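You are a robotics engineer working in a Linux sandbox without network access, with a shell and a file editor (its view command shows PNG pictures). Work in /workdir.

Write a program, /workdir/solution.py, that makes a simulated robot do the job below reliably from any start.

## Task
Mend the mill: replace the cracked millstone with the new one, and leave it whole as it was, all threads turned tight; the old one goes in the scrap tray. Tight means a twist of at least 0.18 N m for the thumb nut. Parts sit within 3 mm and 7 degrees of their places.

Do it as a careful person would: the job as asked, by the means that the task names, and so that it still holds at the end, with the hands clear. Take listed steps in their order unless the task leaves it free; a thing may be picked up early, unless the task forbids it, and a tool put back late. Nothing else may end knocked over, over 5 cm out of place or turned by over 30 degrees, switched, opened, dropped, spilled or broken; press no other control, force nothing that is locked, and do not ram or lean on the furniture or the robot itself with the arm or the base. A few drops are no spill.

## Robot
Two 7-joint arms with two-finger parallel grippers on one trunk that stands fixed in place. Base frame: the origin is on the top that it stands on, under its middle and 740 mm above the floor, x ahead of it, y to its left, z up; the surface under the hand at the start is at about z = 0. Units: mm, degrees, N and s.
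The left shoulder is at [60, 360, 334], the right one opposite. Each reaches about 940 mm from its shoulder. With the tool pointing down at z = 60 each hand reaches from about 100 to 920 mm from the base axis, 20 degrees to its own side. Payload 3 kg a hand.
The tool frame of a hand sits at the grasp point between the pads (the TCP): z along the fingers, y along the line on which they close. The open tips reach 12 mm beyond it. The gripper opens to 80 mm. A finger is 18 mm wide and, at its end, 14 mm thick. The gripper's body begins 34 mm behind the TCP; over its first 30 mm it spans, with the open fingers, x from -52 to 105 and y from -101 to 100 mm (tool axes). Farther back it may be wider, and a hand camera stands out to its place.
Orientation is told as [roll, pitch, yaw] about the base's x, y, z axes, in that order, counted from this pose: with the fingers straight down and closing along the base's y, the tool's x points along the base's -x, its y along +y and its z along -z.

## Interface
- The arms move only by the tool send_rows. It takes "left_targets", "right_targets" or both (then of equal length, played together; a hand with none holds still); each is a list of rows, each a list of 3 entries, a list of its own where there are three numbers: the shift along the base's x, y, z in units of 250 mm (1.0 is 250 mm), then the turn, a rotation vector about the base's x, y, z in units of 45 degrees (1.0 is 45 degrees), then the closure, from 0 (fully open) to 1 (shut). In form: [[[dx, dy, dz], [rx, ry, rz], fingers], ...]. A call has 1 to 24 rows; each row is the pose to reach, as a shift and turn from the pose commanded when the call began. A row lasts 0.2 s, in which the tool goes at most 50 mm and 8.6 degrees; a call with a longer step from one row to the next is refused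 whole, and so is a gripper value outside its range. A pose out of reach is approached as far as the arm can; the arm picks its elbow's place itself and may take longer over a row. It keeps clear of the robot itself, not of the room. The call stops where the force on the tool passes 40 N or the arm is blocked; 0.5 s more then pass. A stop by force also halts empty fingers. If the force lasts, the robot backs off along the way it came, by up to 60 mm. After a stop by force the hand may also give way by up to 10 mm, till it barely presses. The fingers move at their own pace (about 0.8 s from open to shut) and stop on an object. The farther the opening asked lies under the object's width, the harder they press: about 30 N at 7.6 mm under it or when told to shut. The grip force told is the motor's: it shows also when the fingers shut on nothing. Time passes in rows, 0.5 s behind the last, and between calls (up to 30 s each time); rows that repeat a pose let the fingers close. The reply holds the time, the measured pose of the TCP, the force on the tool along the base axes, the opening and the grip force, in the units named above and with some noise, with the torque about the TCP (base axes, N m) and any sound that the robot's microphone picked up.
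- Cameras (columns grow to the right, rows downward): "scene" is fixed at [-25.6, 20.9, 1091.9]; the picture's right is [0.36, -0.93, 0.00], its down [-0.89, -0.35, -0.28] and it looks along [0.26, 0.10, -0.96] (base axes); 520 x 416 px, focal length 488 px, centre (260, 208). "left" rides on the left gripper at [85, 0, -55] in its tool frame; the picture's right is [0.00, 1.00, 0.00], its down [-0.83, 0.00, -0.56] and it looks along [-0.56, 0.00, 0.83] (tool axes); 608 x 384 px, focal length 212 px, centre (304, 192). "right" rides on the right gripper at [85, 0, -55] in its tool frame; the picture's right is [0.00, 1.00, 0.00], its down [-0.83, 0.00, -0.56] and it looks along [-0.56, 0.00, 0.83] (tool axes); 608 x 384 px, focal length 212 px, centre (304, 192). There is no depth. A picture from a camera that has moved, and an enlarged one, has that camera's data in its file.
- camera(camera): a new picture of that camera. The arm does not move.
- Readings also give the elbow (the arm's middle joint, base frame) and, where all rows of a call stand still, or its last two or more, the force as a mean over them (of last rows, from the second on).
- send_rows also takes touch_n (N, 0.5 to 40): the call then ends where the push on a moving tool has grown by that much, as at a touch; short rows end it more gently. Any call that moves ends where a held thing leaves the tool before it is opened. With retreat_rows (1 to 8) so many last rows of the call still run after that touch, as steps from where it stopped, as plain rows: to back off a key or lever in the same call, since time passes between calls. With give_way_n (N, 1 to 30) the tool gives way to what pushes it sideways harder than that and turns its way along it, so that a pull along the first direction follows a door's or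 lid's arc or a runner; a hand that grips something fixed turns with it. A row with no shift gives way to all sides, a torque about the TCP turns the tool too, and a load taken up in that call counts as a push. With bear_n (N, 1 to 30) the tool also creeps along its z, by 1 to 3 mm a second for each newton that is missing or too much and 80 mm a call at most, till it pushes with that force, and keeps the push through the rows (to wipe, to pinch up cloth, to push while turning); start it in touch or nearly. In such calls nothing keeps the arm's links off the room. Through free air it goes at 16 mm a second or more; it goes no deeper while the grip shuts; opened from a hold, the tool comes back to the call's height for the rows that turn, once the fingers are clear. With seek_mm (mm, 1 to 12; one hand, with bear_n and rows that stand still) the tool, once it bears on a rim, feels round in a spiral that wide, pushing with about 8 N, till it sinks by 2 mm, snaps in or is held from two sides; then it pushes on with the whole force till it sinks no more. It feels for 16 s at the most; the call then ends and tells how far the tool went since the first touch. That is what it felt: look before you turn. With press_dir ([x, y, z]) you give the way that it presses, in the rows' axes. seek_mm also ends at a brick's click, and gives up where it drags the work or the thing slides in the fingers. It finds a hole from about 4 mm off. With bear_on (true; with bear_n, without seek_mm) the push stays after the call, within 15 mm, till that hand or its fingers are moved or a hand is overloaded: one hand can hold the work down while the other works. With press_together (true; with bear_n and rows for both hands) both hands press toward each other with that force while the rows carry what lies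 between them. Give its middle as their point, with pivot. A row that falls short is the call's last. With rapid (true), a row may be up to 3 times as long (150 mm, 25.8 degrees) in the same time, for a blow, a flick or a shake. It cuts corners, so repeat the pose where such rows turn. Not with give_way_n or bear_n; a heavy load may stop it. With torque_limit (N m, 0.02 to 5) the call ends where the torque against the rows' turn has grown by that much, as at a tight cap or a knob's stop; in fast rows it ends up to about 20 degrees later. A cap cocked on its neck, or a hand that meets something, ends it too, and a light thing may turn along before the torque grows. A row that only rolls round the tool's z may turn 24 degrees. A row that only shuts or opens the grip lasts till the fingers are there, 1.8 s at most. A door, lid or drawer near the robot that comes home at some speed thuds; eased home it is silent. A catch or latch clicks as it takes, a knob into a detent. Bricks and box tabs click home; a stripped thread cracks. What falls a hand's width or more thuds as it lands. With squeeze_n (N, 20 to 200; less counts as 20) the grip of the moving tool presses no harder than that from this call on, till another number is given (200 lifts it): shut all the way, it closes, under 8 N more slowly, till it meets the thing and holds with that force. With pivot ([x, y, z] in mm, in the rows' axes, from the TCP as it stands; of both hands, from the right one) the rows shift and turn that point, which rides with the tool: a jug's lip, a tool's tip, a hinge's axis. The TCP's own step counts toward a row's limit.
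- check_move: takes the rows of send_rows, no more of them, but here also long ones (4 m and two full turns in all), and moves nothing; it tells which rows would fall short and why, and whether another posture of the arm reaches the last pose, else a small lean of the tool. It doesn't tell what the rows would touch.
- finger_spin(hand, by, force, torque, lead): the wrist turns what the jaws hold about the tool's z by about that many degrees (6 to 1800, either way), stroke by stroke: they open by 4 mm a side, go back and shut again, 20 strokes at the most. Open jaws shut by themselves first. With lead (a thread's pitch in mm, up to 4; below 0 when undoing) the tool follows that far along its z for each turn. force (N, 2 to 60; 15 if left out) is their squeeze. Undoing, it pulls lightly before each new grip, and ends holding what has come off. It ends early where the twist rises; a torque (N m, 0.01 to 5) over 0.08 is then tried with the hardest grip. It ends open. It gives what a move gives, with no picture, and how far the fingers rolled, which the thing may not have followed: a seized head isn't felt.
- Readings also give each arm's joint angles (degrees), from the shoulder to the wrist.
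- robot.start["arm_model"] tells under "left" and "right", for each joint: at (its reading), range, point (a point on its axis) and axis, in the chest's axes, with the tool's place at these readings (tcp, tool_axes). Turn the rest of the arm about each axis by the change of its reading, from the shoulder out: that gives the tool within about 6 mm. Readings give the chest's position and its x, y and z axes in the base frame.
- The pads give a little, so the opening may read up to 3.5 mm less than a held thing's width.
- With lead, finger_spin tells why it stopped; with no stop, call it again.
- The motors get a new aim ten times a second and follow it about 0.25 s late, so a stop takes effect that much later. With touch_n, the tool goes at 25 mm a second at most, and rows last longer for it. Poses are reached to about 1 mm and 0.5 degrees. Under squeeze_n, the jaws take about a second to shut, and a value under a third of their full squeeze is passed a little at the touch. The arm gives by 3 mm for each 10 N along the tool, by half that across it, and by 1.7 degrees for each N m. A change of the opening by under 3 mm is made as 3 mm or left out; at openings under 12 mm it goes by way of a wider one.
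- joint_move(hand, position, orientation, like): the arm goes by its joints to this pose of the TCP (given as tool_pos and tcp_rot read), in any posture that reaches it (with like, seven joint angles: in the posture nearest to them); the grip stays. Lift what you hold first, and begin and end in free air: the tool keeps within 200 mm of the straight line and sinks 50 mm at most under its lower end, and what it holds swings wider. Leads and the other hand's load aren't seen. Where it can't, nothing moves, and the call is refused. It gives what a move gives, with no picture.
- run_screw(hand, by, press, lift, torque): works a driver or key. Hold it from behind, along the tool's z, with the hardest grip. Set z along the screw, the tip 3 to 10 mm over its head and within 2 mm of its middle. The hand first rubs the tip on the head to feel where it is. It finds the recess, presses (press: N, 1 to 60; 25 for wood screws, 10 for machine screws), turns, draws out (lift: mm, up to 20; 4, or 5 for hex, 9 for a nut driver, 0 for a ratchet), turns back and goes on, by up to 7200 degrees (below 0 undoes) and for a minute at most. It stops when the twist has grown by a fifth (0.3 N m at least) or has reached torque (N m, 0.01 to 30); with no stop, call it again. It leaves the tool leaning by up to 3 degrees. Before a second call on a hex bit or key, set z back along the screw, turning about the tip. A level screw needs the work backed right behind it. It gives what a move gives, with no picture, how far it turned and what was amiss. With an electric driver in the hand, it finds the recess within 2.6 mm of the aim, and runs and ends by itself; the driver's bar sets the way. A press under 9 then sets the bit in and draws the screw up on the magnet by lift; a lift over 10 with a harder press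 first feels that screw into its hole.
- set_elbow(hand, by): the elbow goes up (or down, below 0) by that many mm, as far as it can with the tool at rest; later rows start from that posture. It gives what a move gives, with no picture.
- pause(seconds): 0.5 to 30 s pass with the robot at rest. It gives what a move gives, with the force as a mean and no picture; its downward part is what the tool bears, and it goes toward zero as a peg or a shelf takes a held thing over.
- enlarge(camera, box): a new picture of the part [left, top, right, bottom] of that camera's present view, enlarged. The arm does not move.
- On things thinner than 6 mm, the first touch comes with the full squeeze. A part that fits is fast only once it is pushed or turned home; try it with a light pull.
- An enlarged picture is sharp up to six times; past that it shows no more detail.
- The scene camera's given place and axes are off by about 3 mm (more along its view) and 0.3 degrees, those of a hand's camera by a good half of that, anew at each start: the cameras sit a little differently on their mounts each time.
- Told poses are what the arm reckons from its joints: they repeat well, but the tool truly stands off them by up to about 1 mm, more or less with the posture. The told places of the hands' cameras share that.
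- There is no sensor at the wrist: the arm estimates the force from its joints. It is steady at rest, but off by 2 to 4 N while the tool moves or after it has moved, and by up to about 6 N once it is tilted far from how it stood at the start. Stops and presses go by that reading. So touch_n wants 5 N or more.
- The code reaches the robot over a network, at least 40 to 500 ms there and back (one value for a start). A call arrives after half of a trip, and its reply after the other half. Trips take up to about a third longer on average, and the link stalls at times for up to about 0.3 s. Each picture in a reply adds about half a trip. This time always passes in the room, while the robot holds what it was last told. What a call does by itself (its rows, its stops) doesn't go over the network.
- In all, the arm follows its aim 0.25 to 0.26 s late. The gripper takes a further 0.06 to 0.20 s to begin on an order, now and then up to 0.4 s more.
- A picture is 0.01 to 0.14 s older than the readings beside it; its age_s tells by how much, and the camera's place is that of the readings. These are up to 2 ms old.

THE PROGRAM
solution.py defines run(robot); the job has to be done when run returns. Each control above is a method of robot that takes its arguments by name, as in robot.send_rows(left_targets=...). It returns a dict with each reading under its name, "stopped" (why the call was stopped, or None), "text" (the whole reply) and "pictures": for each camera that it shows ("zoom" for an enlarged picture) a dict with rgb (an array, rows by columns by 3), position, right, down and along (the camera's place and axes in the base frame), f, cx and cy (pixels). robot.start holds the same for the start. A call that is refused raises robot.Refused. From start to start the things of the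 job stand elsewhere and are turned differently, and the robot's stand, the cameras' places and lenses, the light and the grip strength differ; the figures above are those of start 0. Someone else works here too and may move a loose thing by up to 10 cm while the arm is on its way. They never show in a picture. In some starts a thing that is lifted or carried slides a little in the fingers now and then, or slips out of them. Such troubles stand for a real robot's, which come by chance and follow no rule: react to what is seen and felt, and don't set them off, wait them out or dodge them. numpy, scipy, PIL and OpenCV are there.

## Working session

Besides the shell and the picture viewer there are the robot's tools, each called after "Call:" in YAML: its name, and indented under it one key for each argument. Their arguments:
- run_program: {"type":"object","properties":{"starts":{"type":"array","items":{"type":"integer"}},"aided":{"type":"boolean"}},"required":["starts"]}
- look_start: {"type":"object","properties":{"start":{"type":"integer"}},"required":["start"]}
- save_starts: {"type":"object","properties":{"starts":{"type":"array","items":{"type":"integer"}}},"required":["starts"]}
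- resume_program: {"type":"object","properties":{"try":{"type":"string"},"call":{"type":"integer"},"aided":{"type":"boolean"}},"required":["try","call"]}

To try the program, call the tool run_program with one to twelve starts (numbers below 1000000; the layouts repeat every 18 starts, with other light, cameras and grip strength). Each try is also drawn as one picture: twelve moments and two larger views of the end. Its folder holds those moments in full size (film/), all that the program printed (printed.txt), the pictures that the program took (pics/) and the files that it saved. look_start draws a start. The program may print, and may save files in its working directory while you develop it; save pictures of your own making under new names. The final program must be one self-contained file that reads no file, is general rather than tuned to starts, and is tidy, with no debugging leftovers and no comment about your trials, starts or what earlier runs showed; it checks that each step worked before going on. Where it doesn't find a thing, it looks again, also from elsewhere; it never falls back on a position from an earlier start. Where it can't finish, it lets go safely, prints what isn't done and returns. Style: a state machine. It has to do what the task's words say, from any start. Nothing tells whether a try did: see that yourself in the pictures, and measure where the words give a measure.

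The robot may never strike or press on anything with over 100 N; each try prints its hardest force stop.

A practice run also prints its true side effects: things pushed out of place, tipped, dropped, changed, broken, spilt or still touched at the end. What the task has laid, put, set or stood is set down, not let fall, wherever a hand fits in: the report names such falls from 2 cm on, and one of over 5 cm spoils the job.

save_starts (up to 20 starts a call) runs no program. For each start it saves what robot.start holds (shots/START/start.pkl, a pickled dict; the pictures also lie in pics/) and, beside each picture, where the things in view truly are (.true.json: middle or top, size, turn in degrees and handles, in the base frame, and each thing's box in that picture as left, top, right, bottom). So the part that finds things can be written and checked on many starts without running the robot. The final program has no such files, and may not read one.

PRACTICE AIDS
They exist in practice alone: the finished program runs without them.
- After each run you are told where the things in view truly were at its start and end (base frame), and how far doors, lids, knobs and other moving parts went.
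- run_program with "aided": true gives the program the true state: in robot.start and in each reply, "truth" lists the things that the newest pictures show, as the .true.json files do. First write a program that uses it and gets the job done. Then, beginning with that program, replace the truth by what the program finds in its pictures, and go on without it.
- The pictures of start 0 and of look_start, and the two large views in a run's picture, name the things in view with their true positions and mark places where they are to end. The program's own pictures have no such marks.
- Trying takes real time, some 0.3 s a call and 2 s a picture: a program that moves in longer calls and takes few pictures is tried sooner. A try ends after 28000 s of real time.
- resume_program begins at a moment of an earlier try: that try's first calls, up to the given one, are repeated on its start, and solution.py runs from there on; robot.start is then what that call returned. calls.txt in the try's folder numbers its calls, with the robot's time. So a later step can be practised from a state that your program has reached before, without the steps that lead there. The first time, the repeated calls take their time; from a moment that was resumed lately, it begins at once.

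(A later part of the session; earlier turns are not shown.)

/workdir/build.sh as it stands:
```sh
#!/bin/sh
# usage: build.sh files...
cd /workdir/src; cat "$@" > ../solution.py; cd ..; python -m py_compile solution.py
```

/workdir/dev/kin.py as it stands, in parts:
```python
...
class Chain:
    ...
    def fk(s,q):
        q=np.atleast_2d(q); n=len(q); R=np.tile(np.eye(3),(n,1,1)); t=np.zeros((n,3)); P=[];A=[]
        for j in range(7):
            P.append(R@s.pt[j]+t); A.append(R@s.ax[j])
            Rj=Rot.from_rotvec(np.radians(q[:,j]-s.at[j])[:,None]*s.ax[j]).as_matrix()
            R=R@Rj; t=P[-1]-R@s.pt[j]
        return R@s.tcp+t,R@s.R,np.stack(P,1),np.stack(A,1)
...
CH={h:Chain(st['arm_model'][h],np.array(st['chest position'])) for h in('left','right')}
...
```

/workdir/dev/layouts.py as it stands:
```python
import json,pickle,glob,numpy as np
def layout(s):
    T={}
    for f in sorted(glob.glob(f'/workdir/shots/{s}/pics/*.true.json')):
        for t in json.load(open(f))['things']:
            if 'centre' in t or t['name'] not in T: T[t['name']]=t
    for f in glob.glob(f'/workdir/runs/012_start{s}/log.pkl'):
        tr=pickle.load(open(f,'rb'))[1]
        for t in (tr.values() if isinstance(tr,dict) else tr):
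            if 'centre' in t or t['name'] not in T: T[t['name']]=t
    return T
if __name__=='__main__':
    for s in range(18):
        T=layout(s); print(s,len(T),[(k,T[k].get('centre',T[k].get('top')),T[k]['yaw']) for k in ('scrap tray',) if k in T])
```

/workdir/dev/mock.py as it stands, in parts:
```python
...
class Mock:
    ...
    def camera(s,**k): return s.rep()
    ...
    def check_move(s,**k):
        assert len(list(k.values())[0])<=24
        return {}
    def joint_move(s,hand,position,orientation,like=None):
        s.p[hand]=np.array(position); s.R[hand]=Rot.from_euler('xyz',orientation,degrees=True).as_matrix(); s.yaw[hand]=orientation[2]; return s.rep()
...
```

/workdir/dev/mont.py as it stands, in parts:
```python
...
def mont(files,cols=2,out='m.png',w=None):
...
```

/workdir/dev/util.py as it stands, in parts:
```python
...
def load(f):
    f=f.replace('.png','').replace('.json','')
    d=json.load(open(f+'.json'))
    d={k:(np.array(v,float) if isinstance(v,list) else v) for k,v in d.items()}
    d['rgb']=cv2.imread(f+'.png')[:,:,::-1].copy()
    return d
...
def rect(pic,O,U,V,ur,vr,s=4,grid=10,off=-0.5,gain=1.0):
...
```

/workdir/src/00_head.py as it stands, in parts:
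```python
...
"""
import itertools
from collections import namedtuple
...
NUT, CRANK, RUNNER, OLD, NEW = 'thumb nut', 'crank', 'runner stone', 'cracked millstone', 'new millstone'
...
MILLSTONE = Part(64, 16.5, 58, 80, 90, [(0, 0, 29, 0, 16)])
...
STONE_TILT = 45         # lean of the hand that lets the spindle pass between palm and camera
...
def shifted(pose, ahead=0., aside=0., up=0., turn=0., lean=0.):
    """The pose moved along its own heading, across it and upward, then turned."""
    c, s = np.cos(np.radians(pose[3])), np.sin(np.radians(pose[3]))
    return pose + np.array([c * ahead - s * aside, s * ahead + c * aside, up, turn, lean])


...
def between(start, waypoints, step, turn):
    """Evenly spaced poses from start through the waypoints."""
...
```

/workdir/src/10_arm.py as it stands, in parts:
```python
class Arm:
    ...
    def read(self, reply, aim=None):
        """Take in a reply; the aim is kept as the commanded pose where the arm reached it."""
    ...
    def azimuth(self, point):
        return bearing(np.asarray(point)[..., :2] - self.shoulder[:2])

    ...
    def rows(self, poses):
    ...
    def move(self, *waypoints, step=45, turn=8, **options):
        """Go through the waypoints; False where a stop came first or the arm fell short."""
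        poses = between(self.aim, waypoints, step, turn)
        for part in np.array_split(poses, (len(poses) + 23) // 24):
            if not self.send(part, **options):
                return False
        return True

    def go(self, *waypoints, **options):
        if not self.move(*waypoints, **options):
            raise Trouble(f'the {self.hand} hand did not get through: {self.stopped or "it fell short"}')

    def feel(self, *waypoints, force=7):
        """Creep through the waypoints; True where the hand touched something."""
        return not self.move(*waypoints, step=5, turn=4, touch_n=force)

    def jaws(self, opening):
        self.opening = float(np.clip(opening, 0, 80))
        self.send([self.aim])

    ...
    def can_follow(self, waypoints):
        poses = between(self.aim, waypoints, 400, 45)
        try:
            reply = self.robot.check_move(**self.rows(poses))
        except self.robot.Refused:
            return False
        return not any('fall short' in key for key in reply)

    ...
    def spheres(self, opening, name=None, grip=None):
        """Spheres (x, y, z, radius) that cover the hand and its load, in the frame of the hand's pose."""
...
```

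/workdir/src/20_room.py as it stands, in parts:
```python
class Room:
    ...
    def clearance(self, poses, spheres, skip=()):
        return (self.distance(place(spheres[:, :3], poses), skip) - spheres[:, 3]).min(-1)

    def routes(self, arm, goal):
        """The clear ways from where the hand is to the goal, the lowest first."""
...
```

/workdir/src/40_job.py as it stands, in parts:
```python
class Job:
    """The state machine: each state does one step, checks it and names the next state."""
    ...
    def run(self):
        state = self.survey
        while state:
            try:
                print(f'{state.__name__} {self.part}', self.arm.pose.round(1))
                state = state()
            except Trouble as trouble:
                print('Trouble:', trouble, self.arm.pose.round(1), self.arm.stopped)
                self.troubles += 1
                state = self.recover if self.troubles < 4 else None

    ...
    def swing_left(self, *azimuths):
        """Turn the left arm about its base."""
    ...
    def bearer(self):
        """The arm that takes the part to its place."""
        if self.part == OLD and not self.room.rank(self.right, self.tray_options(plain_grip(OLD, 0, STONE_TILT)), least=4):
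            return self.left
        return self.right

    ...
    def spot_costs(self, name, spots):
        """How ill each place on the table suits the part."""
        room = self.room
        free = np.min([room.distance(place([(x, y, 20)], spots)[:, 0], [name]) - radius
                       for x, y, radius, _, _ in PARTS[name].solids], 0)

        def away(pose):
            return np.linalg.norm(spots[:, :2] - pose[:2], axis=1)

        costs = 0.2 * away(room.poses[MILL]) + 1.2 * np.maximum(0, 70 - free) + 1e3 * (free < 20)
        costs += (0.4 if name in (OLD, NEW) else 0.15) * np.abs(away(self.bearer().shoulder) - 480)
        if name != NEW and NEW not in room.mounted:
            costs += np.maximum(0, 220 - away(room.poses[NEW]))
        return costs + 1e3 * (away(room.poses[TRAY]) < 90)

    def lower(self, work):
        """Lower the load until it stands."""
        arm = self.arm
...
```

```bash
cd /workdir; kill -- -$(cat /tmp/bash_jobs.1000/5f06f9db84bb/pid); for s in $(seq 0 17); do timeout 15 python -u dev/mock.py $s 2>&1 | grep -E "=====|Trouble|DONE|Error|^slide|^set_aside (new|cr.*mill)|line|lies|^pick_up (new|cra.*mill)" | head -12| cut -c1-100 | tr -s ' ' | tr '\n' ' '; echo; done
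```

```text
===== 0 pick_up new millstone [243. -90. 108. 35. 30.] DONE 0 290 210 2.5 
===== 1 pick_up new millstone [ 259. -119. 108. 30. 30.] set_aside new millstone [275.8 295.6 81.5 36. 15. ] pick_up new millstone [243. 319.7 81.5 38.6 15. ] DONE 1 303 225 3.6 
===== 2 pick_up new millstone [156. -96. 108. 16. 30.] DONE 2 293 210 2.3 
===== 3 pick_up new millstone [251. -70. 112.8 93. 20. ] slide new millstone [251. -70. 112.8 93. 20. ]  lies [0. 0. 0. 0. 0.] pick_up new millstone [436. -51. 94. 9.8 -0. ] DONE 3 301 219 3.3 
===== 4 pick_up new millstone [ 437. -177. 112.8 12. 20. ] DONE 4 292 210 2.4 
===== 5 pick_up new millstone [ 374. -234. 108. 48. 30.] DONE 5 292 210 2.5 
===== 6 pick_up new millstone [ 272. -111. 108. 16. 30.] set_aside new millstone [286.7 280.1 81.5 34. 30. ] pick_up new millstone [ 56.6 131.4 81.5 15. 30. ] set_aside new millstone [ 56.6 131.4 81.5 15. 30. ] pick_up new millstone [ 56.6 131.4 81.5 15. 30. ] set_aside new millstone [ 56.6 131.4 81.5 15. 30. ] pick_up new millstone [ 56.6 131.4 81.5 15. 30. ] set_aside new millstone [ 56.6 131.4 81.5 15. 30. ] pick_up new millstone [ 56.6 131.4 81.5 15. 30. ] set_aside new millstone [ 56.6 131.4 81.5 15. 30. ] pick_up new millstone [ 56.6 131.4 81.5 15. 30. ] 
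===== 7 pick_up new millstone [ 268. -128. 108. -11. 30.] DONE 7 294 210 2.4 
===== 8 pick_up new millstone [353. -88. 112.8 43. 20. ] slide new millstone [353. -88. 112.8 43. 20. ]  lies [-0. 0. 0. 0. 0.] pick_up new millstone [142. 61.9 94. 163.9 -0. ] DONE 8 317 221 3.4 
===== 9 pick_up new millstone [ 300. -200. 108. 30. 30.] DONE 9 296 211 2.4 
===== 10 pick_up new millstone [ 164. -135. 108. 67. 30.] DONE 10 287 210 2.4 
===== 11 set_aside cracked millstone [221.3 -5.4 200. 35. 45. ] pick_up cracked millstone [ 274.3 -168.4 81.5 5.8 45. ] pick_up new millstone [ 118. -210. 100.5 12. 30. ] DONE 11 320 233 3.7 
===== 12 pick_up new millstone [ 361. -248. 108. 21. 30.] DONE 12 294 210 2.7 
===== 13 pick_up new millstone [101. -99. 108. 13. 30.] DONE 13 322 229 3.4 
===== 14 pick_up new millstone [258. -25. 112.8 131. 20. ] set_aside new millstone [302. 410.6 81.5 202. 15. ] pick_up new millstone [ 419.4 -126.3 81.5 128.6 15. ] DONE 14 309 225 4.5 
===== 15 pick_up new millstone [194. -96. 108. 113. 30.] slide new millstone [194. -96. 108. 113. 30.]  lies [-0. 0. 0. 0. 0.] pick_up new millstone [118.4 104.4 94. 137.6 -0. ] DONE 15 303 219 3.8 
===== 16 pick_up new millstone [201. -86. 108. 28. 30.] DONE 16 294 211 2.7 
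===== 17 pick_up new millstone [ 300. -200. 108. 30. 30.] DONE 17 294 211 2.7 
```

```bash
cd /workdir; python - <<'E'
s=open('src/40_job.py').read()
s=s.replace('''        costs += (0.4 if name in (OLD, NEW) else 0.15) * np.abs(away(self.bearer().shoulder) - 480)
        if name != NEW and NEW not in room.mounted:
''','''        costs += (0.4 if name in (OLD, NEW) else 0.15) * np.abs(away(self.bearer().shoulder) - 480)
        if name == NEW:
            hands = np.repeat(spots[:, None], 9, 1) + (0, 0, MILLSTONE.grasp, 0, STONE_TILT)
            hands[..., 3] = self.right.azimuth(spots)[:, None] + np.arange(-100, 141, 30)
            costs += 10 * np.maximum(0, 25 - room.clearance(hands, self.arm.spheres(80), [name]).max(1))
        elif NEW not in room.mounted:
''')
s=s.replace('''        while state:
            try:''','''        for _ in range(120):
            if not state:
                break
            try:''')
open('src/40_job.py','w').write(s)
E
./build.sh 00_head.py 10_arm.py 20_room.py 30_aided.py 40_job.py
for s in 1 3 6 8 14 15; do timeout 15 python -u dev/mock.py $s 2>&1 | grep -E "=====|Trouble|DONE|Error|^slide|^set_aside (new|cr.*mill)|line|lies|^pick_up (new|cra.*mill)" | head -12| cut -c1-100 | tr -s ' ' | tr '\n' ' '; echo; done
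```

```text
===== 1 pick_up new millstone [ 259. -119. 108. 30. 30.] set_aside new millstone [275.8 295.6 81.5 36. 15. ] pick_up new millstone [243. 319.7 81.5 38.6 15. ] DONE 1 303 225 4.4 
===== 3 pick_up new millstone [251. -70. 112.8 93. 20. ] slide new millstone [251. -70. 112.8 93. 20. ]  lies [0. 0. 0. 0. 0.] pick_up new millstone [436. -51. 94. 9.8 -0. ] DONE 3 301 219 4.3 
===== 6 pick_up new millstone [ 272. -111. 108. 16. 30.] set_aside new millstone [286.7 280.1 81.5 34. 30. ] pick_up new millstone [500.4 69.3 81.5 195. 30. ] DONE 6 319 227 4.4 
===== 8 pick_up new millstone [353. -88. 112.8 43. 20. ] slide new millstone [353. -88. 112.8 43. 20. ]  lies [-0. 0. 0. 0. 0.] pick_up new millstone [109.9 153.6 94. 163.9 -0. ] set_aside new millstone [125.4 153.8 81.5 246. 15. ] pick_up new millstone [160.3 27.8 81.5 70.3 15. ] DONE 8 330 237 5.7 
===== 14 pick_up new millstone [258. -25. 112.8 131. 20. ] set_aside new millstone [302. 410.6 81.5 202. 15. ] pick_up new millstone [ 419.4 -126.3 81.5 128.6 15. ] DONE 14 309 225 4.5 
===== 15 pick_up new millstone [194. -96. 108. 113. 30.] slide new millstone [194. -96. 108. 113. 30.]  lies [-0. 0. 0. 0. 0.] pick_up new millstone [145.4 125.2 94. 137.6 -0. ] set_aside new millstone [159.2 119.4 81.5 160. 15. ] pick_up new millstone [139.1 149.4 81.5 213.9 15. ] set_aside new millstone [140. 150. 81.5 223.9 -0. ] pick_up new millstone [140. 150. 81.5 213.9 -0. ] set_aside new millstone [140. 150. 81.5 223.9 -0. ] pick_up new millstone [140. 150. 81.5 213.9 0. ] set_aside new millstone [140. 150. 81.5 223.9 -0. ] 
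```

Call:
run_program:
  starts: [1,3,6,8,11,14]
  aided: true

```text
start 1: the program ran to its end; ended at 316 s after 240 calls; force stops 0; side effects: none; picture: runs/014_start1/film.png
truly, at the start (base frame, mm): new millstone middle [275.0, 295.0, 8.0], turned -44.0 degrees; runner stone middle [260.0, 150.0, 107.0], turned -90.0 degrees; mill crank middle [260.0, 111.0, 142.0], turned -90.0 degrees; thumb nut middle [260.0, 150.0, 145.0], turned -90.0 degrees; cracked millstone middle [260.0, 150.0, 72.0], turned -90.0 degrees; scrap tray top [259.0, -119.0, 4.0], turned -90.0 degrees; leaflet middle [547.0, 327.0, 133.0], turned -91.0 degrees
truly, at the end (base frame, mm): new millstone middle [260.0, 150.0, 72.0], turned 0.0 degrees; runner stone middle [260.0, 150.0, 107.0], turned -90.0 degrees; mill crank middle [261.0, 110.0, 140.0], turned -90.0 degrees; thumb nut middle [260.0, 150.0, 152.0], turned 168.0 degrees; cracked millstone middle [260.0, -118.0, 12.0], turned -140.0 degrees; scrap tray top [259.0, -119.0, 4.0], turned -90.0 degrees; poppy seed mill middle [248.0, 150.0, 75.0], turned -90.0 degrees; scrap tray middle [259.0, -119.0, 15.0], turned -90.0 degrees; leaflet middle [547.0, 327.0, 133.0], turned -91.0 degrees
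s [260. 150.  80. -90.   0.] [260. 150.  80. 270.   0.]
decide runner stone [260.1 149.6 221.7  90.3  -0. ]
pick_up crank [260.1 149.6 221.7  90.3  -0. ]
   in hand lifted crank [-0.3  0.3 -0.4] -0.2 0 29.2
after_taking crank [453.6 -65.8  79.1  99.2   0. ]
fit crank [453.6 -65.8  79.1  99.2   0. ]
   in hand carried crank [-0.1  0.3 -0.2] -0.1 0 29.2
   touch True 0.4 [ 0.5  0.3  0.4 -0.  -0. ]
   in hand seated crank [ 0.3 -0.5  0.4] 0.0 0 29.2
   sits [261. 149. 115. -90.   0.] [260. 150. 120. 270.   0.]
decide crank [ 2.599e+02  1.491e+02  2.006e+02  9.040e+01 -1.000e-01]
pick_up thumb nut [ 2.599e+02  1.491e+02  2.006e+02  9.040e+01 -1.000e-01]
   in hand lifted thumb nut [-1.  -0.2  0.1] 0 0 28.9
after_taking thumb nut [372.3  23.   86.1  96.1  -0. ]
fit thumb nut [372.3  23.   86.1  96.1  -0. ]
   in hand carried thumb nut [-0.3  0.   0.4] 0 0 28.9
   touch True -0.5 [-0.2  0.1  6.9  0.1 -0.3]
   in hand seated thumb nut [ 0.1  0.2 -0.1] 0 0 28.9
screw_on thumb nut [259.9 148.8 162.4  95.1  -0.3]
   range -26.38967781040246 253.61032218959753
   started [258.5 150.7 161.7 -26.4   0.3] 
Trouble: the right hand did not get through: it fell short [2.603e+02 1.490e+02 1.583e+02 2.540e+02 1.000e-01] 
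recover thumb nut [2.603e+02 1.490e+02 1.583e+02 2.540e+02 1.000e-01]
    {'name': 'thumb nut', 'centre': [260.0, 150.0, 152.0], 'size': [30.0, 30.0, 22.0], 'yaw': 168.0, 'tilt': 0, 'foot_top_z': [141.0, 163.0]}
search thumb nut [2.599e+02 1.495e+02 2.296e+02 2.537e+02 1.000e-01]
   cannot [[370.0, 60.0, 430.0, 0.0, 34.0]]
Trouble: there is no clear way to the next step [2.599e+02 1.495e+02 2.296e+02 2.537e+02 1.000e-01] 
recover thumb nut [2.599e+02 1.495e+02 2.296e+02 2.537e+02 1.000e-01]
    {'name': 'thumb nut', 'centre': [260.0, 150.0, 152.0], 'size': [30.0, 30.0, 22.0], 'yaw': 168.0, 'tilt': 0, 'foot_top_z': [141.0, 163.0]}
search thumb nut [2.600e+02 1.495e+02 2.294e+02 2.536e+02 1.000e-01]
   cannot [[370.0, 60.0, 430.0, 0.0, 34.0]]
Trouble: there is no clear way to the next step [2.600e+02 1.495e+02 2.294e+02 2.536e+02 1.000e-01] 
recover thumb nut [2.600e+02 1.495e+02 2.294e+02 2.536e+02 1.000e-01]
    {'name': 'thumb nut', 'centre': [260.0, 150.0, 152.0], 'size': [30.0, 30.0, 22.0], 'yaw': 168.0, 'tilt': 0, 'foot_top_z': [141.0, 163.0]}
search thumb nut [2.600e+02 1.495e+02 2.294e+02 2.536e+02 1.000e-01]
   cannot [[370.0, 60.0, 430.0, 0.0, 34.0]]
Trouble: there is no clear way to the next step [2.600e+02 1.495e+02 2.294e+02 2.536e+02 1.000e-01]

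start 3: the program ran to its end; ended at 357 s after 236 calls; force stops 0; side effects: none; picture: runs/014_start3/film.png
truly, at the start (base frame, mm): new millstone middle [436.0, 79.0, 8.0], turned -119.0 degrees; runner stone middle [325.0, 99.0, 107.0], turned -135.0 degrees; mill crank middle [298.0, 71.0, 142.0], turned -135.0 degrees; thumb nut middle [325.0, 99.0, 145.0], turned -135.0 degrees; cracked millstone middle [325.0, 99.0, 72.0], turned -135.0 degrees; scrap tray top [251.0, -70.0, 4.0], turned -147.0 degrees; leaflet middle [672.0, 251.0, 133.0], turned -122.0 degrees
truly, at the end (base frame, mm): new millstone middle [325.0, 100.0, 72.0], turned -135.0 degrees; runner stone middle [325.0, 99.0, 107.0], turned -135.0 degrees; mill crank middle [297.0, 71.0, 140.0], turned -135.0 degrees; thumb nut middle [325.0, 99.0, 151.0], turned -29.0 degrees; cracked millstone middle [250.0, -68.0, 12.0], turned -98.0 degrees; scrap tray top [251.0, -70.0, 4.0], turned -147.0 degrees; poppy seed mill middle [317.0, 108.0, 75.0], turned -135.0 degrees; scrap tray middle [251.0, -70.0, 15.0], turned -147.0 degrees
.   99.   80. -135.    0.] [325.  99.  80. 225.   0.]
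decide runner stone [3.246e+02 9.960e+01 2.216e+02 4.460e+01 2.000e-01]
pick_up crank [3.246e+02 9.960e+01 2.216e+02 4.460e+01 2.000e-01]
Trouble: the crank slipped out of the fingers [ 4.692e+02 -1.510e+02  7.980e+01  6.110e+01  3.000e-01] stopped in row 6 (right hand): the held thing left the tool; the commanded pose is now the measured one
recover crank [ 4.692e+02 -1.510e+02  7.980e+01  6.110e+01  3.000e-01]
    {'name': 'mill crank', 'centre': [457.0, -174.0, 22.0], 'size': [108.0, 30.0, 44.0], 'yaw': -119.0, 'tilt': 0, 'foot_top_z': [0.0, 44.0]}
search crank [ 4.690e+02 -1.512e+02  2.298e+02  6.100e+01  3.000e-01]
   search {'name': 'mill crank', 'centre': [457.0, -174.0, 22.0], 'size': [108.0, 30.0, 44.0], 'yaw': -119.0, 'tilt': 0, 'foot_top_z': [0.0, 44.0]}
decide crank [ 3.701e+02  6.060e+01  4.301e+02 -1.000e-01  3.400e+01]
pick_up crank [ 3.701e+02  6.060e+01  4.301e+02 -1.000e-01  3.400e+01]
   in hand lifted crank [ 0.1 -0.  -0.4] 0.1 0 29.4
after_taking crank [ 4.760e+02 -1.398e+02  7.910e+01  6.090e+01  1.000e-01]
fit crank [ 4.760e+02 -1.398e+02  7.910e+01  6.090e+01  1.000e-01]
   in hand carried crank [ 0.4 -0.5  0.7] 0.1 0 29.4
   touch True -0.3 [ 0.8 -0.2 -0.3  0.  -0. ]
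   in hand seated crank [-0.4 -0.7 -0.3] 0.0 0 29.4
   sits [ 324.57716447   98.57716447  115.         -135.            0.        ] [325.  99. 120. 225.   0.]
decide crank [ 3.247e+02  9.960e+01  2.001e+02  4.480e+01 -2.000e-01]
pick_up thumb nut [ 3.247e+02  9.960e+01  2.001e+02  4.480e+01 -2.000e-01]
   in hand lifted thumb nut [ 0.7 -0.2 -0.1] 0 0 29.4
after_taking thumb nut [ 1.233e+02  9.870e+01  8.590e+01  7.980e+01 -1.000e-01]
fit thumb nut [ 1.233e+02  9.870e+01  8.590e+01  7.980e+01 -1.000e-01]
   in hand carried thumb nut [-0.5  0.4 -0.6] 0 0 29.4
   touch True 0.6 [ 0.5  0.2  8.  -0.2  0.2]
   in hand seated thumb nut [ 0.3 -0.5  1. ] 0 0 29.4
screw_on thumb nut [3.256e+02 9.940e+01 1.623e+02 7.480e+01 2.000e-01]
   range -35.00900795507734 244.99099204492268
   started [ 3.257e+02  9.880e+01  1.619e+02 -3.470e+01 -3.000e-01] 
   stroke [ 3.252e+02  9.920e+01  1.594e+02  1.107e+02 -1.000e-01] 29.1 stopped in row 8 (right hand): the torque grew by the amount
   spin [ 3.253e+02  9.930e+01  1.591e+02  7.070e+01 -1.000e-01] 45.1 
   sits [325.  99. 140. -29.   0.] [ 324.57716447   98.57716447  115.         -135.            0.        ]
finish thumb nut [ 3.250e+02  9.880e+01  2.153e+02  7.070e+01 -2.000e-01]

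start 6: the program crashed; ended at 11 s after 23 calls; force stops 0; side effects: none; picture: runs/014_start6/film.png
truly, at the start (base frame, mm): new millstone middle [285.0, 279.0, 8.0], turned -176.0 degrees; runner stone middle [210.0, 200.0, 107.0], turned -90.0 degrees; mill crank middle [210.0, 161.0, 142.0], turned -90.0 degrees; thumb nut middle [210.0, 200.0, 145.0], turned -90.0 degrees; cracked millstone middle [210.0, 200.0, 72.0], turned -90.0 degrees; scrap tray top [272.0, -111.0, 4.0], turned -104.0 degrees; leaflet middle [498.0, 404.0, 133.0], turned -92.0 degrees
truly, at the end (base frame, mm): new millstone middle [285.0, 279.0, 8.0], turned -176.0 degrees; runner stone middle [210.0, 200.0, 107.0], turned -90.0 degrees; mill crank middle [210.0, 161.0, 142.0], turned -90.0 degrees; thumb nut middle [210.0, 200.0, 145.0], turned -90.0 degrees; cracked millstone middle [210.0, 200.0, 72.0], turned -90.0 degrees; scrap tray top [272.0, -111.0, 4.0], turned -104.0 degrees; poppy seed mill middle [198.0, 200.0, 75.0], turned -90.0 degrees
survey None [4.805e+02 6.760e+01 4.472e+02 1.000e-01 0.000e+00]
left [-125.7  -37.1   -2.9  122.6   -1.6   94.5    1.8]
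study_mill None [ 3.401e+02  6.010e+01  4.295e+02  1.000e-01 -4.900e+00]
   cannot [[210.0, 200.0, 215.0, -5.0, 0.0]]
   cannot [[210.0, 200.0, 215.0, 10.0, 0.0]]
   cannot [[210.0, 200.0, 215.0, -20.0, 0.0]]
   cannot [[210.0, 200.0, 215.0, 25.0, 0.0]]
   cannot [[210.0, 200.0, 215.0, 40.0, 0.0]]
   cannot [[210.0, 200.0, 215.0, 55.0, 0.0]]
   cannot [[210.0, 200.0, 215.0, -35.0, 0.0]]
Trouble: there is no clear way to the next step [ 3.401e+02  6.010e+01  4.295e+02  1.000e-01 -4.900e+00] 
recover None [ 3.401e+02  6.010e+01  4.295e+02  1.000e-01 -4.900e+00]
Traceback (most recent call last):
  File "solution.py", line 915, in run
    Job(robot).run()
    ~~~~~~~~~~~~~~^^
  File "solution.py", line 454, in run
    state = state()
  File "solution.py", line 903, in recover
    print('   ', self.eye.now.get(NAMES[self.part]))
                                  ~~~~~^^^^^^^^^^^
KeyError: None

start 8: the program ran to its end; ended at 199 s after 160 calls; force stops 0; side effects: none; picture: runs/014_start8/film.png
truly, at the start (base frame, mm): new millstone middle [158.0, 193.0, 8.0], turned 56.0 degrees; runner stone middle [260.0, 200.0, 107.0], turned -90.0 degrees; mill crank middle [260.0, 161.0, 142.0], turned -90.0 degrees; thumb nut middle [260.0, 200.0, 145.0], turned -90.0 degrees; cracked millstone middle [260.0, 200.0, 72.0], turned -90.0 degrees; scrap tray top [353.0, -88.0, 4.0], turned -77.0 degrees; leaflet middle [471.0, 583.0, 133.0], turned -95.0 degrees; scrap tray middle [353.0, -88.0, 15.0], turned -77.0 degrees; poppy seed mill middle [248.0, 200.0, 75.0], turned -90.0 degrees
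truly, at the end (base frame, mm): new millstone middle [126.0, 156.0, 8.0], turned 56.0 degrees; runner stone middle [416.0, 270.0, 27.0], turned -80.0 degrees; mill crank middle [451.0, 135.0, 22.0], turned -50.0 degrees; thumb nut middle [374.0, 74.0, 11.0], turned -103.0 degrees; cracked millstone middle [354.0, -88.0, 12.0], turned -126.0 degrees; scrap tray top [353.0, -88.0, 4.0], turned -77.0 degrees; poppy seed mill middle [248.0, 200.0, 75.0], turned -90.0 degrees; scrap tray middle [353.0, -88.0, 15.0], turned -77.0 degrees
n hand lifted runner stone [0.5 0.7 0.3] 0.0 0 13.9
after_taking runner stone [2.603e+02 1.995e+02 2.218e+02 9.000e+01 2.000e-01]
set_aside runner stone [2.603e+02 1.995e+02 2.218e+02 9.000e+01 2.000e-01]
   in hand carried runner stone [0.1 0.8 0.2] 0.0 0 13.9
   stood at [ 0.4  0.6  0.1 -0.3 -0. ]
   stands [   0.7    0.9    0.  -360.3    0. ]
decide runner stone [415.7 268.3 119.1 100.5  -0. ]
take_off cracked millstone [415.7 268.3 119.1 100.5  -0. ]
   cannot [[260.0, 203.0, 200.0, 90.0, 45.0], [260.0, 203.0, 80.0, 90.0, 45.0]]
   seen [260. 200.  64. -90.   0.]
   in hand seated cracked millstone [-0.6 -0.  -0.4] 0.0 0 56.6
   in hand lifted cracked millstone [-0.3 -0.2 -0.6] 0.0 0 56.6
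after_taking cracked millstone [260.6 202.5 199.9  80.   45.1]
scrap cracked millstone [260.6 202.5 199.9  80.   45.1]
   stood at [ 0.2 -0.7 -1.7  0.2  0.1]
   stands [ 354.  -88.    4. -126.    0.] [353. -88.   0. -77.   0.]
decide cracked millstone [352.7 -88.2 112.5  42.7  19.9]
pick_up new millstone [352.7 -88.2 112.5  42.7  19.9]
slide new millstone [352.7 -88.2 112.5  42.7  19.9]
   pressing [ 0.2 -0.  -0.4 -0.  -0. ]
   slid [ 0.2  1.6 -0.4 -0.  -0.1] 
Trouble: the right hand did not get through: it fell short [ 1.100e+02  1.531e+02  8.950e+01  1.639e+02 -1.000e-01] 
recover new millstone [ 1.100e+02  1.531e+02  8.950e+01  1.639e+02 -1.000e-01]
    {'name': 'new millstone', 'centre': [126.0, 156.0, 8.0], 'size': [58.0, 58.0, 16.0], 'yaw': 56.0, 'tilt': 0, 'foot_top_z': [0.0, 16.0]}
search new millstone [ 1.100e+02  1.532e+02  2.301e+02  1.640e+02 -1.000e-01]
   cannot [[370.0, 60.0, 430.0, 0.0, 34.0]]
Trouble: there is no clear way to the next step [ 1.100e+02  1.532e+02  2.301e+02  1.640e+02 -1.000e-01] 
recover new millstone [ 1.100e+02  1.532e+02  2.301e+02  1.640e+02 -1.000e-01]
    {'name': 'new millstone', 'centre': [126.0, 156.0, 8.0], 'size': [58.0, 58.0, 16.0], 'yaw': 56.0, 'tilt': 0, 'foot_top_z': [0.0, 16.0]}
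search new millstone [109.9 153.1 229.6 164.   -0. ]
   cannot [[370.0, 60.0, 430.0, 0.0, 34.0]]
Trouble: there is no clear way to the next step [109.9 153.1 229.6 164.   -0. ] 
recover new millstone [109.9 153.1 229.6 164.   -0. ]
    {'name': 'new millstone', 'centre': [126.0, 156.0, 8.0], 'size': [58.0, 58.0, 16.0], 'yaw': 56.0, 'tilt': 0, 'foot_top_z': [0.0, 16.0]}
search new millstone [109.9 153.1 229.6 164.   -0. ]
   cannot [[370.0, 60.0, 430.0, 0.0, 34.0]]
Trouble: there is no clear way to the next step [109.9 153.1 229.6 164.   -0. ]

start 11: the program ran to its end; ended at 277 s after 237 calls; force stops 0; side effects: none; picture: runs/014_start11/film.png
truly, at the start (base frame, mm): new millstone middle [184.0, 103.0, 8.0], turned -18.0 degrees; runner stone middle [219.0, -7.0, 107.0], turned -135.0 degrees; mill crank middle [192.0, -35.0, 142.0], turned -135.0 degrees; thumb nut middle [219.0, -7.0, 145.0], turned -135.0 degrees; cracked millstone middle [219.0, -7.0, 72.0], turned -135.0 degrees; leaflet middle [605.0, 151.0, 133.0], turned -136.0 degrees
truly, at the end (base frame, mm): new millstone middle [184.0, 103.0, 8.0], turned -18.0 degrees; runner stone middle [364.0, 243.0, 27.0], turned -145.0 degrees; mill crank middle [422.0, -201.0, 22.0], turned -143.0 degrees; thumb nut middle [403.0, -88.0, 11.0], turned 122.0 degrees; cracked millstone middle [273.0, -169.0, 8.0], turned -164.0 degrees; scrap tray top [118.0, -210.0, 4.0], turned -108.0 degrees; leaflet middle [605.0, 151.0, 133.0], turned -136.0 degrees; poppy seed mill middle [211.0, 2.0, 75.0], turned -135.0 degrees
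0], [273.0, -169.0, 16.0, -124.0, 0.0]]
   cannot [[275.0, -169.0, 82.0, -4.0, 30.0], [275.0, -169.0, 22.0, -4.0, 30.0], [275.0, -169.0, 16.0, -4.0, 30.0]]
   cannot [[273.0, -170.0, 82.0, -64.0, 15.0], [273.0, -170.0, 22.0, -64.0, 15.0], [273.0, -170.0, 16.0, -64.0, 15.0]]
Trouble: there is no clear way to the next step [3.695e+02 6.130e+01 4.302e+02 1.000e-01 3.400e+01] 
recover cracked millstone [3.695e+02 6.130e+01 4.302e+02 1.000e-01 3.400e+01]
    {'name': 'cracked millstone', 'centre': [273.0, -169.0, 8.0], 'size': [58.0, 58.0, 16.0], 'yaw': -164.0, 'tilt': 0, 'foot_top_z': [0.0, 16.0]}
search cracked millstone [3.696e+02 6.130e+01 4.302e+02 1.000e-01 3.400e+01]
   search {'name': 'cracked millstone', 'centre': [273.0, -169.0, 8.0], 'size': [58.0, 58.0, 16.0], 'yaw': -164.0, 'tilt': 0, 'foot_top_z': [0.0, 16.0]}
decide cracked millstone [3.696e+02 6.130e+01 4.302e+02 1.000e-01 3.400e+01]
pick_up cracked millstone [3.696e+02 6.130e+01 4.302e+02 1.000e-01 3.400e+01]
   cannot [[275.0, -169.0, 82.0, 6.0, 30.0], [275.0, -169.0, 22.0, 6.0, 30.0], [275.0, -169.0, 16.0, 6.0, 30.0]]
   cannot [[273.0, -169.0, 82.0, -24.0, 0.0], [273.0, -169.0, 22.0, -24.0, 0.0], [273.0, -169.0, 16.0, -24.0, 0.0]]
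   cannot [[273.0, -169.0, 82.0, -34.0, 0.0], [273.0, -169.0, 22.0, -34.0, 0.0], [273.0, -169.0, 16.0, -34.0, 0.0]]
   cannot [[274.0, -169.0, 82.0, -14.0, 15.0], [274.0, -169.0, 22.0, -14.0, 15.0], [274.0, -169.0, 16.0, -14.0, 15.0]]
   cannot [[274.0, -169.0, 82.0, -24.0, 15.0], [274.0, -169.0, 22.0, -24.0, 15.0], [274.0, -169.0, 16.0, -24.0, 15.0]]
   cannot [[274.0, -170.0, 82.0, -34.0, 15.0], [274.0, -170.0, 22.0, -34.0, 15.0], [274.0, -170.0, 16.0, -34.0, 15.0]]
   cannot [[274.0, -170.0, 82.0, -44.0, 15.0], [274.0, -170.0, 22.0, -44.0, 15.0], [274.0, -170.0, 16.0, -44.0, 15.0]]
   cannot [[274.0, -170.0, 82.0, -54.0, 15.0], [274.0, -170.0, 22.0, -54.0, 15.0], [274.0, -170.0, 16.0, -54.0, 15.0]]
   cannot [[273.0, -169.0, 82.0, -114.0, 0.0], [273.0, -169.0, 22.0, -114.0, 0.0], [273.0, -169.0, 16.0, -114.0, 0.0]]
   cannot [[273.0, -169.0, 82.0, -124.0, 0.0], [273.0, -169.0, 22.0, -124.0, 0.0], [273.0, -169.0, 16.0, -124.0, 0.0]]
   cannot [[275.0, -169.0, 82.0, -4.0, 30.0], [275.0, -169.0, 22.0, -4.0, 30.0], [275.0, -169.0, 16.0, -4.0, 30.0]]
   cannot [[273.0, -170.0, 82.0, -64.0, 15.0], [273.0, -170.0, 22.0, -64.0, 15.0], [273.0, -170.0, 16.0, -64.0, 15.0]]
Trouble: there is no clear way to the next step [3.696e+02 6.130e+01 4.302e+02 1.000e-01 3.400e+01]

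start 14: the program ran to its end; ended at 379 s after 253 calls; force stops 0; side effects: none; picture: runs/014_start14/film.png
truly, at the start (base frame, mm): new millstone middle [303.0, 411.0, 8.0], turned -108.0 degrees; runner stone middle [260.0, 150.0, 107.0], turned -90.0 degrees; mill crank middle [260.0, 111.0, 142.0], turned -90.0 degrees; thumb nut middle [260.0, 150.0, 145.0], turned -90.0 degrees; cracked millstone middle [260.0, 150.0, 72.0], turned -90.0 degrees; leaflet middle [501.0, 503.0, 133.0], turned -90.0 degrees
truly, at the end (base frame, mm): new millstone middle [260.0, 150.0, 72.0], turned -180.0 degrees; runner stone middle [261.0, 150.0, 107.0], turned -89.0 degrees; mill crank middle [262.0, 110.0, 140.0], turned -89.0 degrees; thumb nut middle [260.0, 150.0, 147.0], turned -30.0 degrees; cracked millstone middle [255.0, -21.0, 12.0], turned -149.0 degrees; scrap tray top [258.0, -25.0, 4.0], turned -109.0 degrees; poppy seed mill middle [248.0, 150.0, 75.0], turned -90.0 degrees; scrap tray middle [258.0, -25.0, 15.0], turned -109.0 degrees
 127.9   45.1]
   in hand carried new millstone [ 0.7 -0.2 -0.5] 0.1 0 57.0
   touch True 0.5 [ 0.1 -0.3  0.5 -0.   0.2]
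   in hand seated new millstone [-0.1  0.2  0.5] 0.0 0 57.0
   sits [260. 150.  64. 180.   0.] [260. 150.  64. 180.   0.]
decide new millstone [256.7 150.7 200.4 159.9  45. ]
pick_up runner stone [256.7 150.7 200.4 159.9  45. ]
   in hand lifted runner stone [ 0.6  0.4 -0.1] 0.1 0 13.6
after_taking runner stone [ 1.465e+02  6.650e+01  1.184e+02  1.879e+02 -1.000e-01]
fit runner stone [ 1.465e+02  6.650e+01  1.184e+02  1.879e+02 -1.000e-01]
   in hand carried runner stone [0.9 0.  3.7] -0.0 1 13.6
   touch True 1.1 [ 0.3  0.3  1.1  0.  -0. ]
   in hand seated runner stone [-0.3 -0.3  0.6] 0.0 0 13.6
   sits [260. 150.  80. -90.   0.] [260. 150.  80. 270.   0.]
decide runner stone [257.4 149.7 222.  179.9  -0. ]
pick_up crank [257.4 149.7 222.  179.9  -0. ]
   in hand lifted crank [ 1.6 -0.6 -0.1] 0.9 0 29.0
after_taking crank [ 4.133e+02  8.110e+01  7.940e+01  1.581e+02 -1.000e-01]
fit crank [ 4.133e+02  8.110e+01  7.940e+01  1.581e+02 -1.000e-01]
   in hand carried crank [-1.1  0.8 -0.3] -0.9 0 29.0
   touch True 0.4 [-0.7  0.1  0.4 -0.1 -0.1]
   in hand seated crank [0.1 0.7 0.4] 0.1 0 29.0
   sits [260. 149. 115. -90.   0.] [260. 150. 120. 270.   0.]
decide crank [259.5 150.  200.4  89.9  -0. ]
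pick_up thumb nut [259.5 150.  200.4  89.9  -0. ]
   in hand lifted thumb nut [-0.7  1.2 -0.4] 0 0 29.0
after_taking thumb nut [414.8 -21.6  85.6  85.8  -0. ]
fit thumb nut [414.8 -21.6  85.6  85.8  -0. ]
   in hand carried thumb nut [-0.5  0.4 -0.5] 0 0 29.0
   touch True 0.7 [-0.7  0.7  8.1  0.  -0.2]
   in hand seated thumb nut [0.7 0.8 1.1] 0 0 29.0
screw_on thumb nut [ 2.592e+02  1.496e+02  1.622e+02  8.500e+01 -2.000e-01]
   range -26.41888666593482 253.58111333406518
   started [ 2.587e+02  1.504e+02  1.616e+02 -2.650e+01  2.000e-01] 
   stroke [ 2.599e+02  1.499e+02  1.584e+02 -2.630e+01  1.000e-01] 29.4 
   stroke [260.  150.  157.1 -26.4  -0. ] 29.4 
   stroke [ 2.600e+02  1.497e+02  1.561e+02 -2.630e+01  1.000e-01] 28.7 
   stroke [260.3 149.6 154.8 -26.6  -0. ] 29.4 
   stroke [260.3 149.8 154.3 -26.2   0. ] 29.4 
   stroke [259.  149.7 154.  205.    0.3] 28.7 stopped in row 3 (right hand): the torque grew by the amount
   spin [2.588e+02 1.501e+02 1.541e+02 1.653e+02 2.000e-01] 44.8 
   sits [260. 150. 136. -30.   0.] [261.31935615 148.99406011 115.         -89.           0.        ]
finish thumb nut [258.6 149.9 215.  165.3  -0. ]
```

```bash
cd /workdir; for s in 1 3 14; do echo == $s; grep -E "stroke|spin|in hand|Trouble|MOVED|seek|slid|lies|seen" runs/014_start$s/printed.txt | sed 's/^ *//' | tr -s ' ' | awk '/^in hand/{ if ($0 ~ /[ \[-][2-9]\.[0-9][] ]/ && $0 !~ /xx/) {n=split($0,a,/[][]/); split(a[2],b," "); m=0; for(i in b){v=b[i]<0?-b[i]:b[i]; if(v>m)m=v}; if(m>1.7) print}; next} {print}' | cut -c1-130 | head -32; done
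```

```text
== 1
seen [260. 150. 134. -90. 0.]
stroke [259.7 149.6 155.8 253.8 0. ] 29.2 
stroke [2.598e+02 1.496e+02 1.572e+02 2.537e+02 1.000e-01] 29.2 
stroke [2.597e+02 1.498e+02 1.583e+02 2.537e+02 2.000e-01] 28.9 
stroke [259.7 149.8 158.9 253.7 -0. ] 29.2 
stroke [2.597e+02 1.498e+02 1.597e+02 2.538e+02 2.000e-01] 29.2 
stroke [2.599e+02 1.499e+02 1.610e+02 2.536e+02 2.000e-01] 28.9 
stroke [2.600e+02 1.499e+02 1.623e+02 2.535e+02 2.000e-01] 29.2 
seen [260. 150. 141. 69. 0.]
spin [ 2.599e+02 1.499e+02 1.637e+02 1.533e+02 -1.000e-01] 45.6 
spin [ 2.603e+02 1.497e+02 1.691e+02 2.933e+02 -1.000e-01] 29.2 it has come off its thread and is still held
in hand lifted thumb nut [ 0.1 -0.1 2.9] 0 0 29.2
seen [260. 149. 115. -90. 0.]
seen [260. 150. 80. -90. 0.]
seen [260. 150. 64. -90. 0.]
Trouble: the right hand did not get through: it fell short [2.603e+02 1.490e+02 1.583e+02 2.540e+02 1.000e-01] 
Trouble: there is no clear way to the next step [2.599e+02 1.495e+02 2.296e+02 2.537e+02 1.000e-01] 
Trouble: there is no clear way to the next step [2.600e+02 1.495e+02 2.294e+02 2.536e+02 1.000e-01] 
Trouble: there is no clear way to the next step [2.600e+02 1.495e+02 2.294e+02 2.536e+02 1.000e-01] 
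== 3
seen [ 325. 99. 134. -135. 0.]
stroke [325.1 98.3 156.5 245.1 -0. ] 28.8 
stroke [3.252e+02 9.840e+01 1.571e+02 2.451e+02 1.000e-01] 29.4 
stroke [ 3.253e+02 9.870e+01 1.580e+02 2.451e+02 -1.000e-01] 29.4 
stroke [ 3.253e+02 9.870e+01 1.589e+02 2.450e+02 -1.000e-01] 28.8 
stroke [3.253e+02 9.870e+01 1.599e+02 2.450e+02 1.000e-01] 29.4 
stroke [3.253e+02 9.920e+01 1.612e+02 2.452e+02 1.000e-01] 29.4 
stroke [3.252e+02 9.880e+01 1.622e+02 2.453e+02 1.000e-01] 28.8 
seen [325. 99. 141. 21. 0.]
spin [325.4 98.3 167.2 275.1 0. ] 29.4 it has come off its thread and is still held
seen [ 324.57716447 98.57716447 115. -135. 0. ]
in hand seated crank [0.8 0.6 2.1] -0.0 3 29.4
seen [ 325. 99. 80. -135. 0.]
seen [ 325. 99. 64. -135. 0.]
slide new millstone [250.7 -70.4 112.7 93.1 20.1]
slid [ 0.6 2.3 -0.9 0. -0. ] 
Trouble: the right hand did not get through: it fell short [ 4.362e+02 -5.040e+01 8.960e+01 9.700e+00 3.000e-01] 
seek [ 0.1 0.8 -0.6 -0.4 -0.7] stopped in row 2 (right hand): it sank and bears again, or is held from two sides; the commanded po
in hand carried runner stone [0.1 0.2 6.4] 0.8 0 13.8
Trouble: the crank slipped out of the fingers [ 4.692e+02 -1.510e+02 7.980e+01 6.110e+01 3.000e-01] stopped in row 6 (right hand):
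stroke [ 3.252e+02 9.920e+01 1.594e+02 1.107e+02 -1.000e-01] 29.1 stopped in row 8 (right hand): the torque grew by the amount
spin [ 3.253e+02 9.930e+01 1.591e+02 7.070e+01 -1.000e-01] 45.1 
== 14
seen [260. 150. 134. -90. 0.]
stroke [259.5 149.6 156.5 253.9 -0. ] 29.4 
stroke [259.5 149.6 157. 253.7 -0. ] 29.4 
stroke [2.597e+02 1.498e+02 1.577e+02 2.538e+02 1.000e-01] 28.7 
stroke [259.7 149.8 159.1 253.5 0. ] 29.4 
stroke [2.596e+02 1.496e+02 1.600e+02 2.537e+02 1.000e-01] 29.4 
stroke [259.5 148.7 161.4 253.9 0. ] 28.7 
stroke [2.596e+02 1.495e+02 1.624e+02 2.535e+02 2.000e-01] 29.4 
seen [260. 150. 141. 69. 0.]
spin [2.595e+02 1.497e+02 1.638e+02 1.534e+02 2.000e-01] 45.5 
spin [259.8 149.5 169.4 293.3 -0. ] 29.4 it has come off its thread and is still held
seen [260. 149. 115. -90. 0.]
seen [260. 150. 80. -90. 0.]
seen [260. 150. 64. -90. 0.]
in hand carried runner stone [0.9 0. 3.7] -0.0 1 13.6
stroke [ 2.599e+02 1.499e+02 1.584e+02 -2.630e+01 1.000e-01] 29.4 
stroke [260. 150. 157.1 -26.4 -0. ] 29.4 
stroke [ 2.600e+02 1.497e+02 1.561e+02 -2.630e+01 1.000e-01] 28.7 
stroke [260.3 149.6 154.8 -26.6 -0. ] 29.4 
stroke [260.3 149.8 154.3 -26.2 0. ] 29.4 
stroke [259. 149.7 154. 205. 0.3] 28.7 stopped in row 3 (right hand): the torque grew by the amount
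spin [2.588e+02 1.501e+02 1.541e+02 1.653e+02 2.000e-01] 44.8 
```

View /workdir/runs/014_start8/film.png

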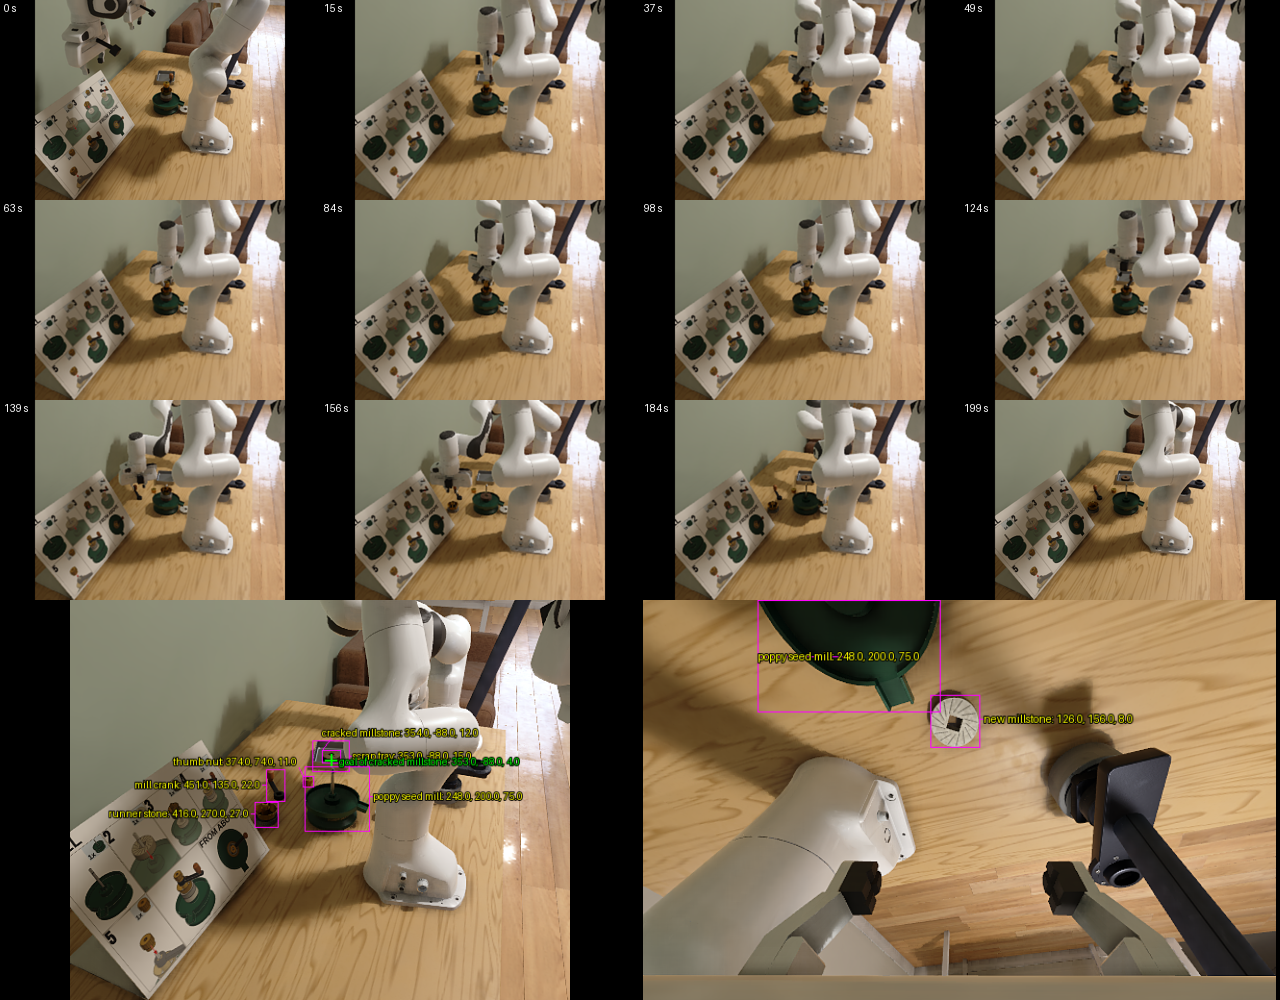

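```bash
cd /workdir; python - <<'E'
import sys; sys.path.insert(0,'dev')
from kin import *
np.set_printoptions(precision=0,suppress=True,linewidth=150)
for q in ([-135,0,0,115,0,65,0],[-135,5,0,115,0,60,0],[-135,-10,0,125,0,65,0],[-135,-30,0,125,0,85,0]):
    t,R,P,A=CH['left'].fk(q); print(q,t,np.hypot(t[0,0]-60,t[0,1]-360).round(),P[0,3],R[0,:,2]*100)
from util import *
import pickle
for s in (1,6,14,13):
    pic=pickle.load(open(f'runs/012_start{s}/log.pkl','rb'))[0][0][1]
    cv2.imwrite(f'/tmp/w{s}.png',rect(pic,(0,0,-740),(0,1,0),(1,0,0),(0,2000),(-200,1400),s=.3,grid=200))
mont([f'/tmp/w{s}.png' for s in (1,6,14,13)],2,'m.png')
E
cat > src/probe.py <<'E'
def run(robot):
    job = Job(robot); L, R = job.left, job.right
    L.go(np.array([330., 520, 520, 0, 0]))
    job.swing_left(75, 135)
    def chk(tag, way):
        try:
            rep = robot.check_move(**R.rows(between(R.aim, way, 400, 45)))
            print(tag, [v[:110] for k, v in rep.items() if 'short' in k])
        except robot.Refused as e:
            print(tag, 'REFUSED', str(e)[:200])
    R.go(np.array([300., 100, 330, 0, 0]))
    for r, z, q2 in ((420, 400, -10), (480, 370, 5)):
        pose = shifted(np.array([60, 360, z, 135, 0.]), r)
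        L.read(robot.joint_move(hand='left', position=pose[:3].tolist(), orientation=[0, 0, 135], like=[-135, q2, 0, 120, 0, 62, 0]))
        print(L.joints)
        ok = []
        for y in range(-30, 261, 20):
            if R.can_follow([np.array([300., 100, 230, y, 0]), np.array([210., 200, 230, y, 0]), np.array([210., 200, 134, y, 0])]): ok.append(y)
        print(ok)
    R.go(np.array([300., 100, 230, 60, 0]), np.array([210., 200, 230, 60, 0]))
    chk('spin+', [np.array([210., 200, 155, 60, 0]), np.array([210., 200, 155, 250, 0])])
    chk('spin-', [np.array([210., 200, 155, 60, 0]), np.array([210., 200, 155, -20, 0])])
    R.opening = 50
    R.go(np.array([210., 200, 155, 60, 0]), step=20)
    R.jaws(0)
    print(R.feel(np.array([210., 200, 165, 60, 0]), force=8), R.pose.round(1), R.stopped[:80])
    rep = robot.camera(camera='right'); print([(t['name'], t['centre']) for t in rep['truth'] if 'poppy' in t['name']])
    R.move(shifted(R.aim, up=5)); print(R.pose.round(1), robot.pause(seconds=0.5)['right_mean force'])
    rep = robot.camera(camera='right'); print([(t['name'], t['centre']) for t in rep['truth'] if 'poppy' in t['name']])
    R.move(np.array([210., 200, 155, 60, 0])); R.jaws(50)
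    R.go(np.array([210., 200, 230, 60, 0]), np.array([300., 100, 230, 60, 0])); R.go(np.array([300., 100, 230, 245, 0]), turn=23)
    chk('long', [np.array([300., 100, 430, 245, 0]), np.array([370., 60, 430, 0, 34])])
    chk('long0', [np.array([300., 100, 430, 245, 0]), np.array([370., 60, 430, 0, 0])])
    print(len(list(job.room.routes(R, np.array([370., 60, 430, 0, 34])))))
    R.go(np.array([300., 100, 430, 245, 0]), np.array([370., 60, 430, 0, 34])); print(R.pose)
E
./build.sh 00_head.py 10_arm.py 20_room.py 30_aided.py 40_job.py probe.py; sed -i 's/^import itertools/import itertools\nimport numpy; numpy.set_printoptions(precision=1, suppress=True)/' solution.py
```

```text
[-135, 0, 0, 115, 0, 65, 0] [[-331.  751.  356.]] 553.0 [  2. 418. 650.] [   0.   -0. -100.]
[-135, 5, 0, 115, 0, 60, 0] [[-344.  764.  314.]] 571.0 [-18. 438. 642.] [   0.   -0. -100.]
[-135, -10, 0, 125, 0, 65, 0] [[-291.  712.  365.]] 497.0 [ 41. 379. 660.] [   0.   -0. -100.]
[-135, -30, 0, 125, 0, 85, 0] [[-216.  637.  491.]] 391.0 [121. 299. 649.] [   0.   -0. -100.]
```

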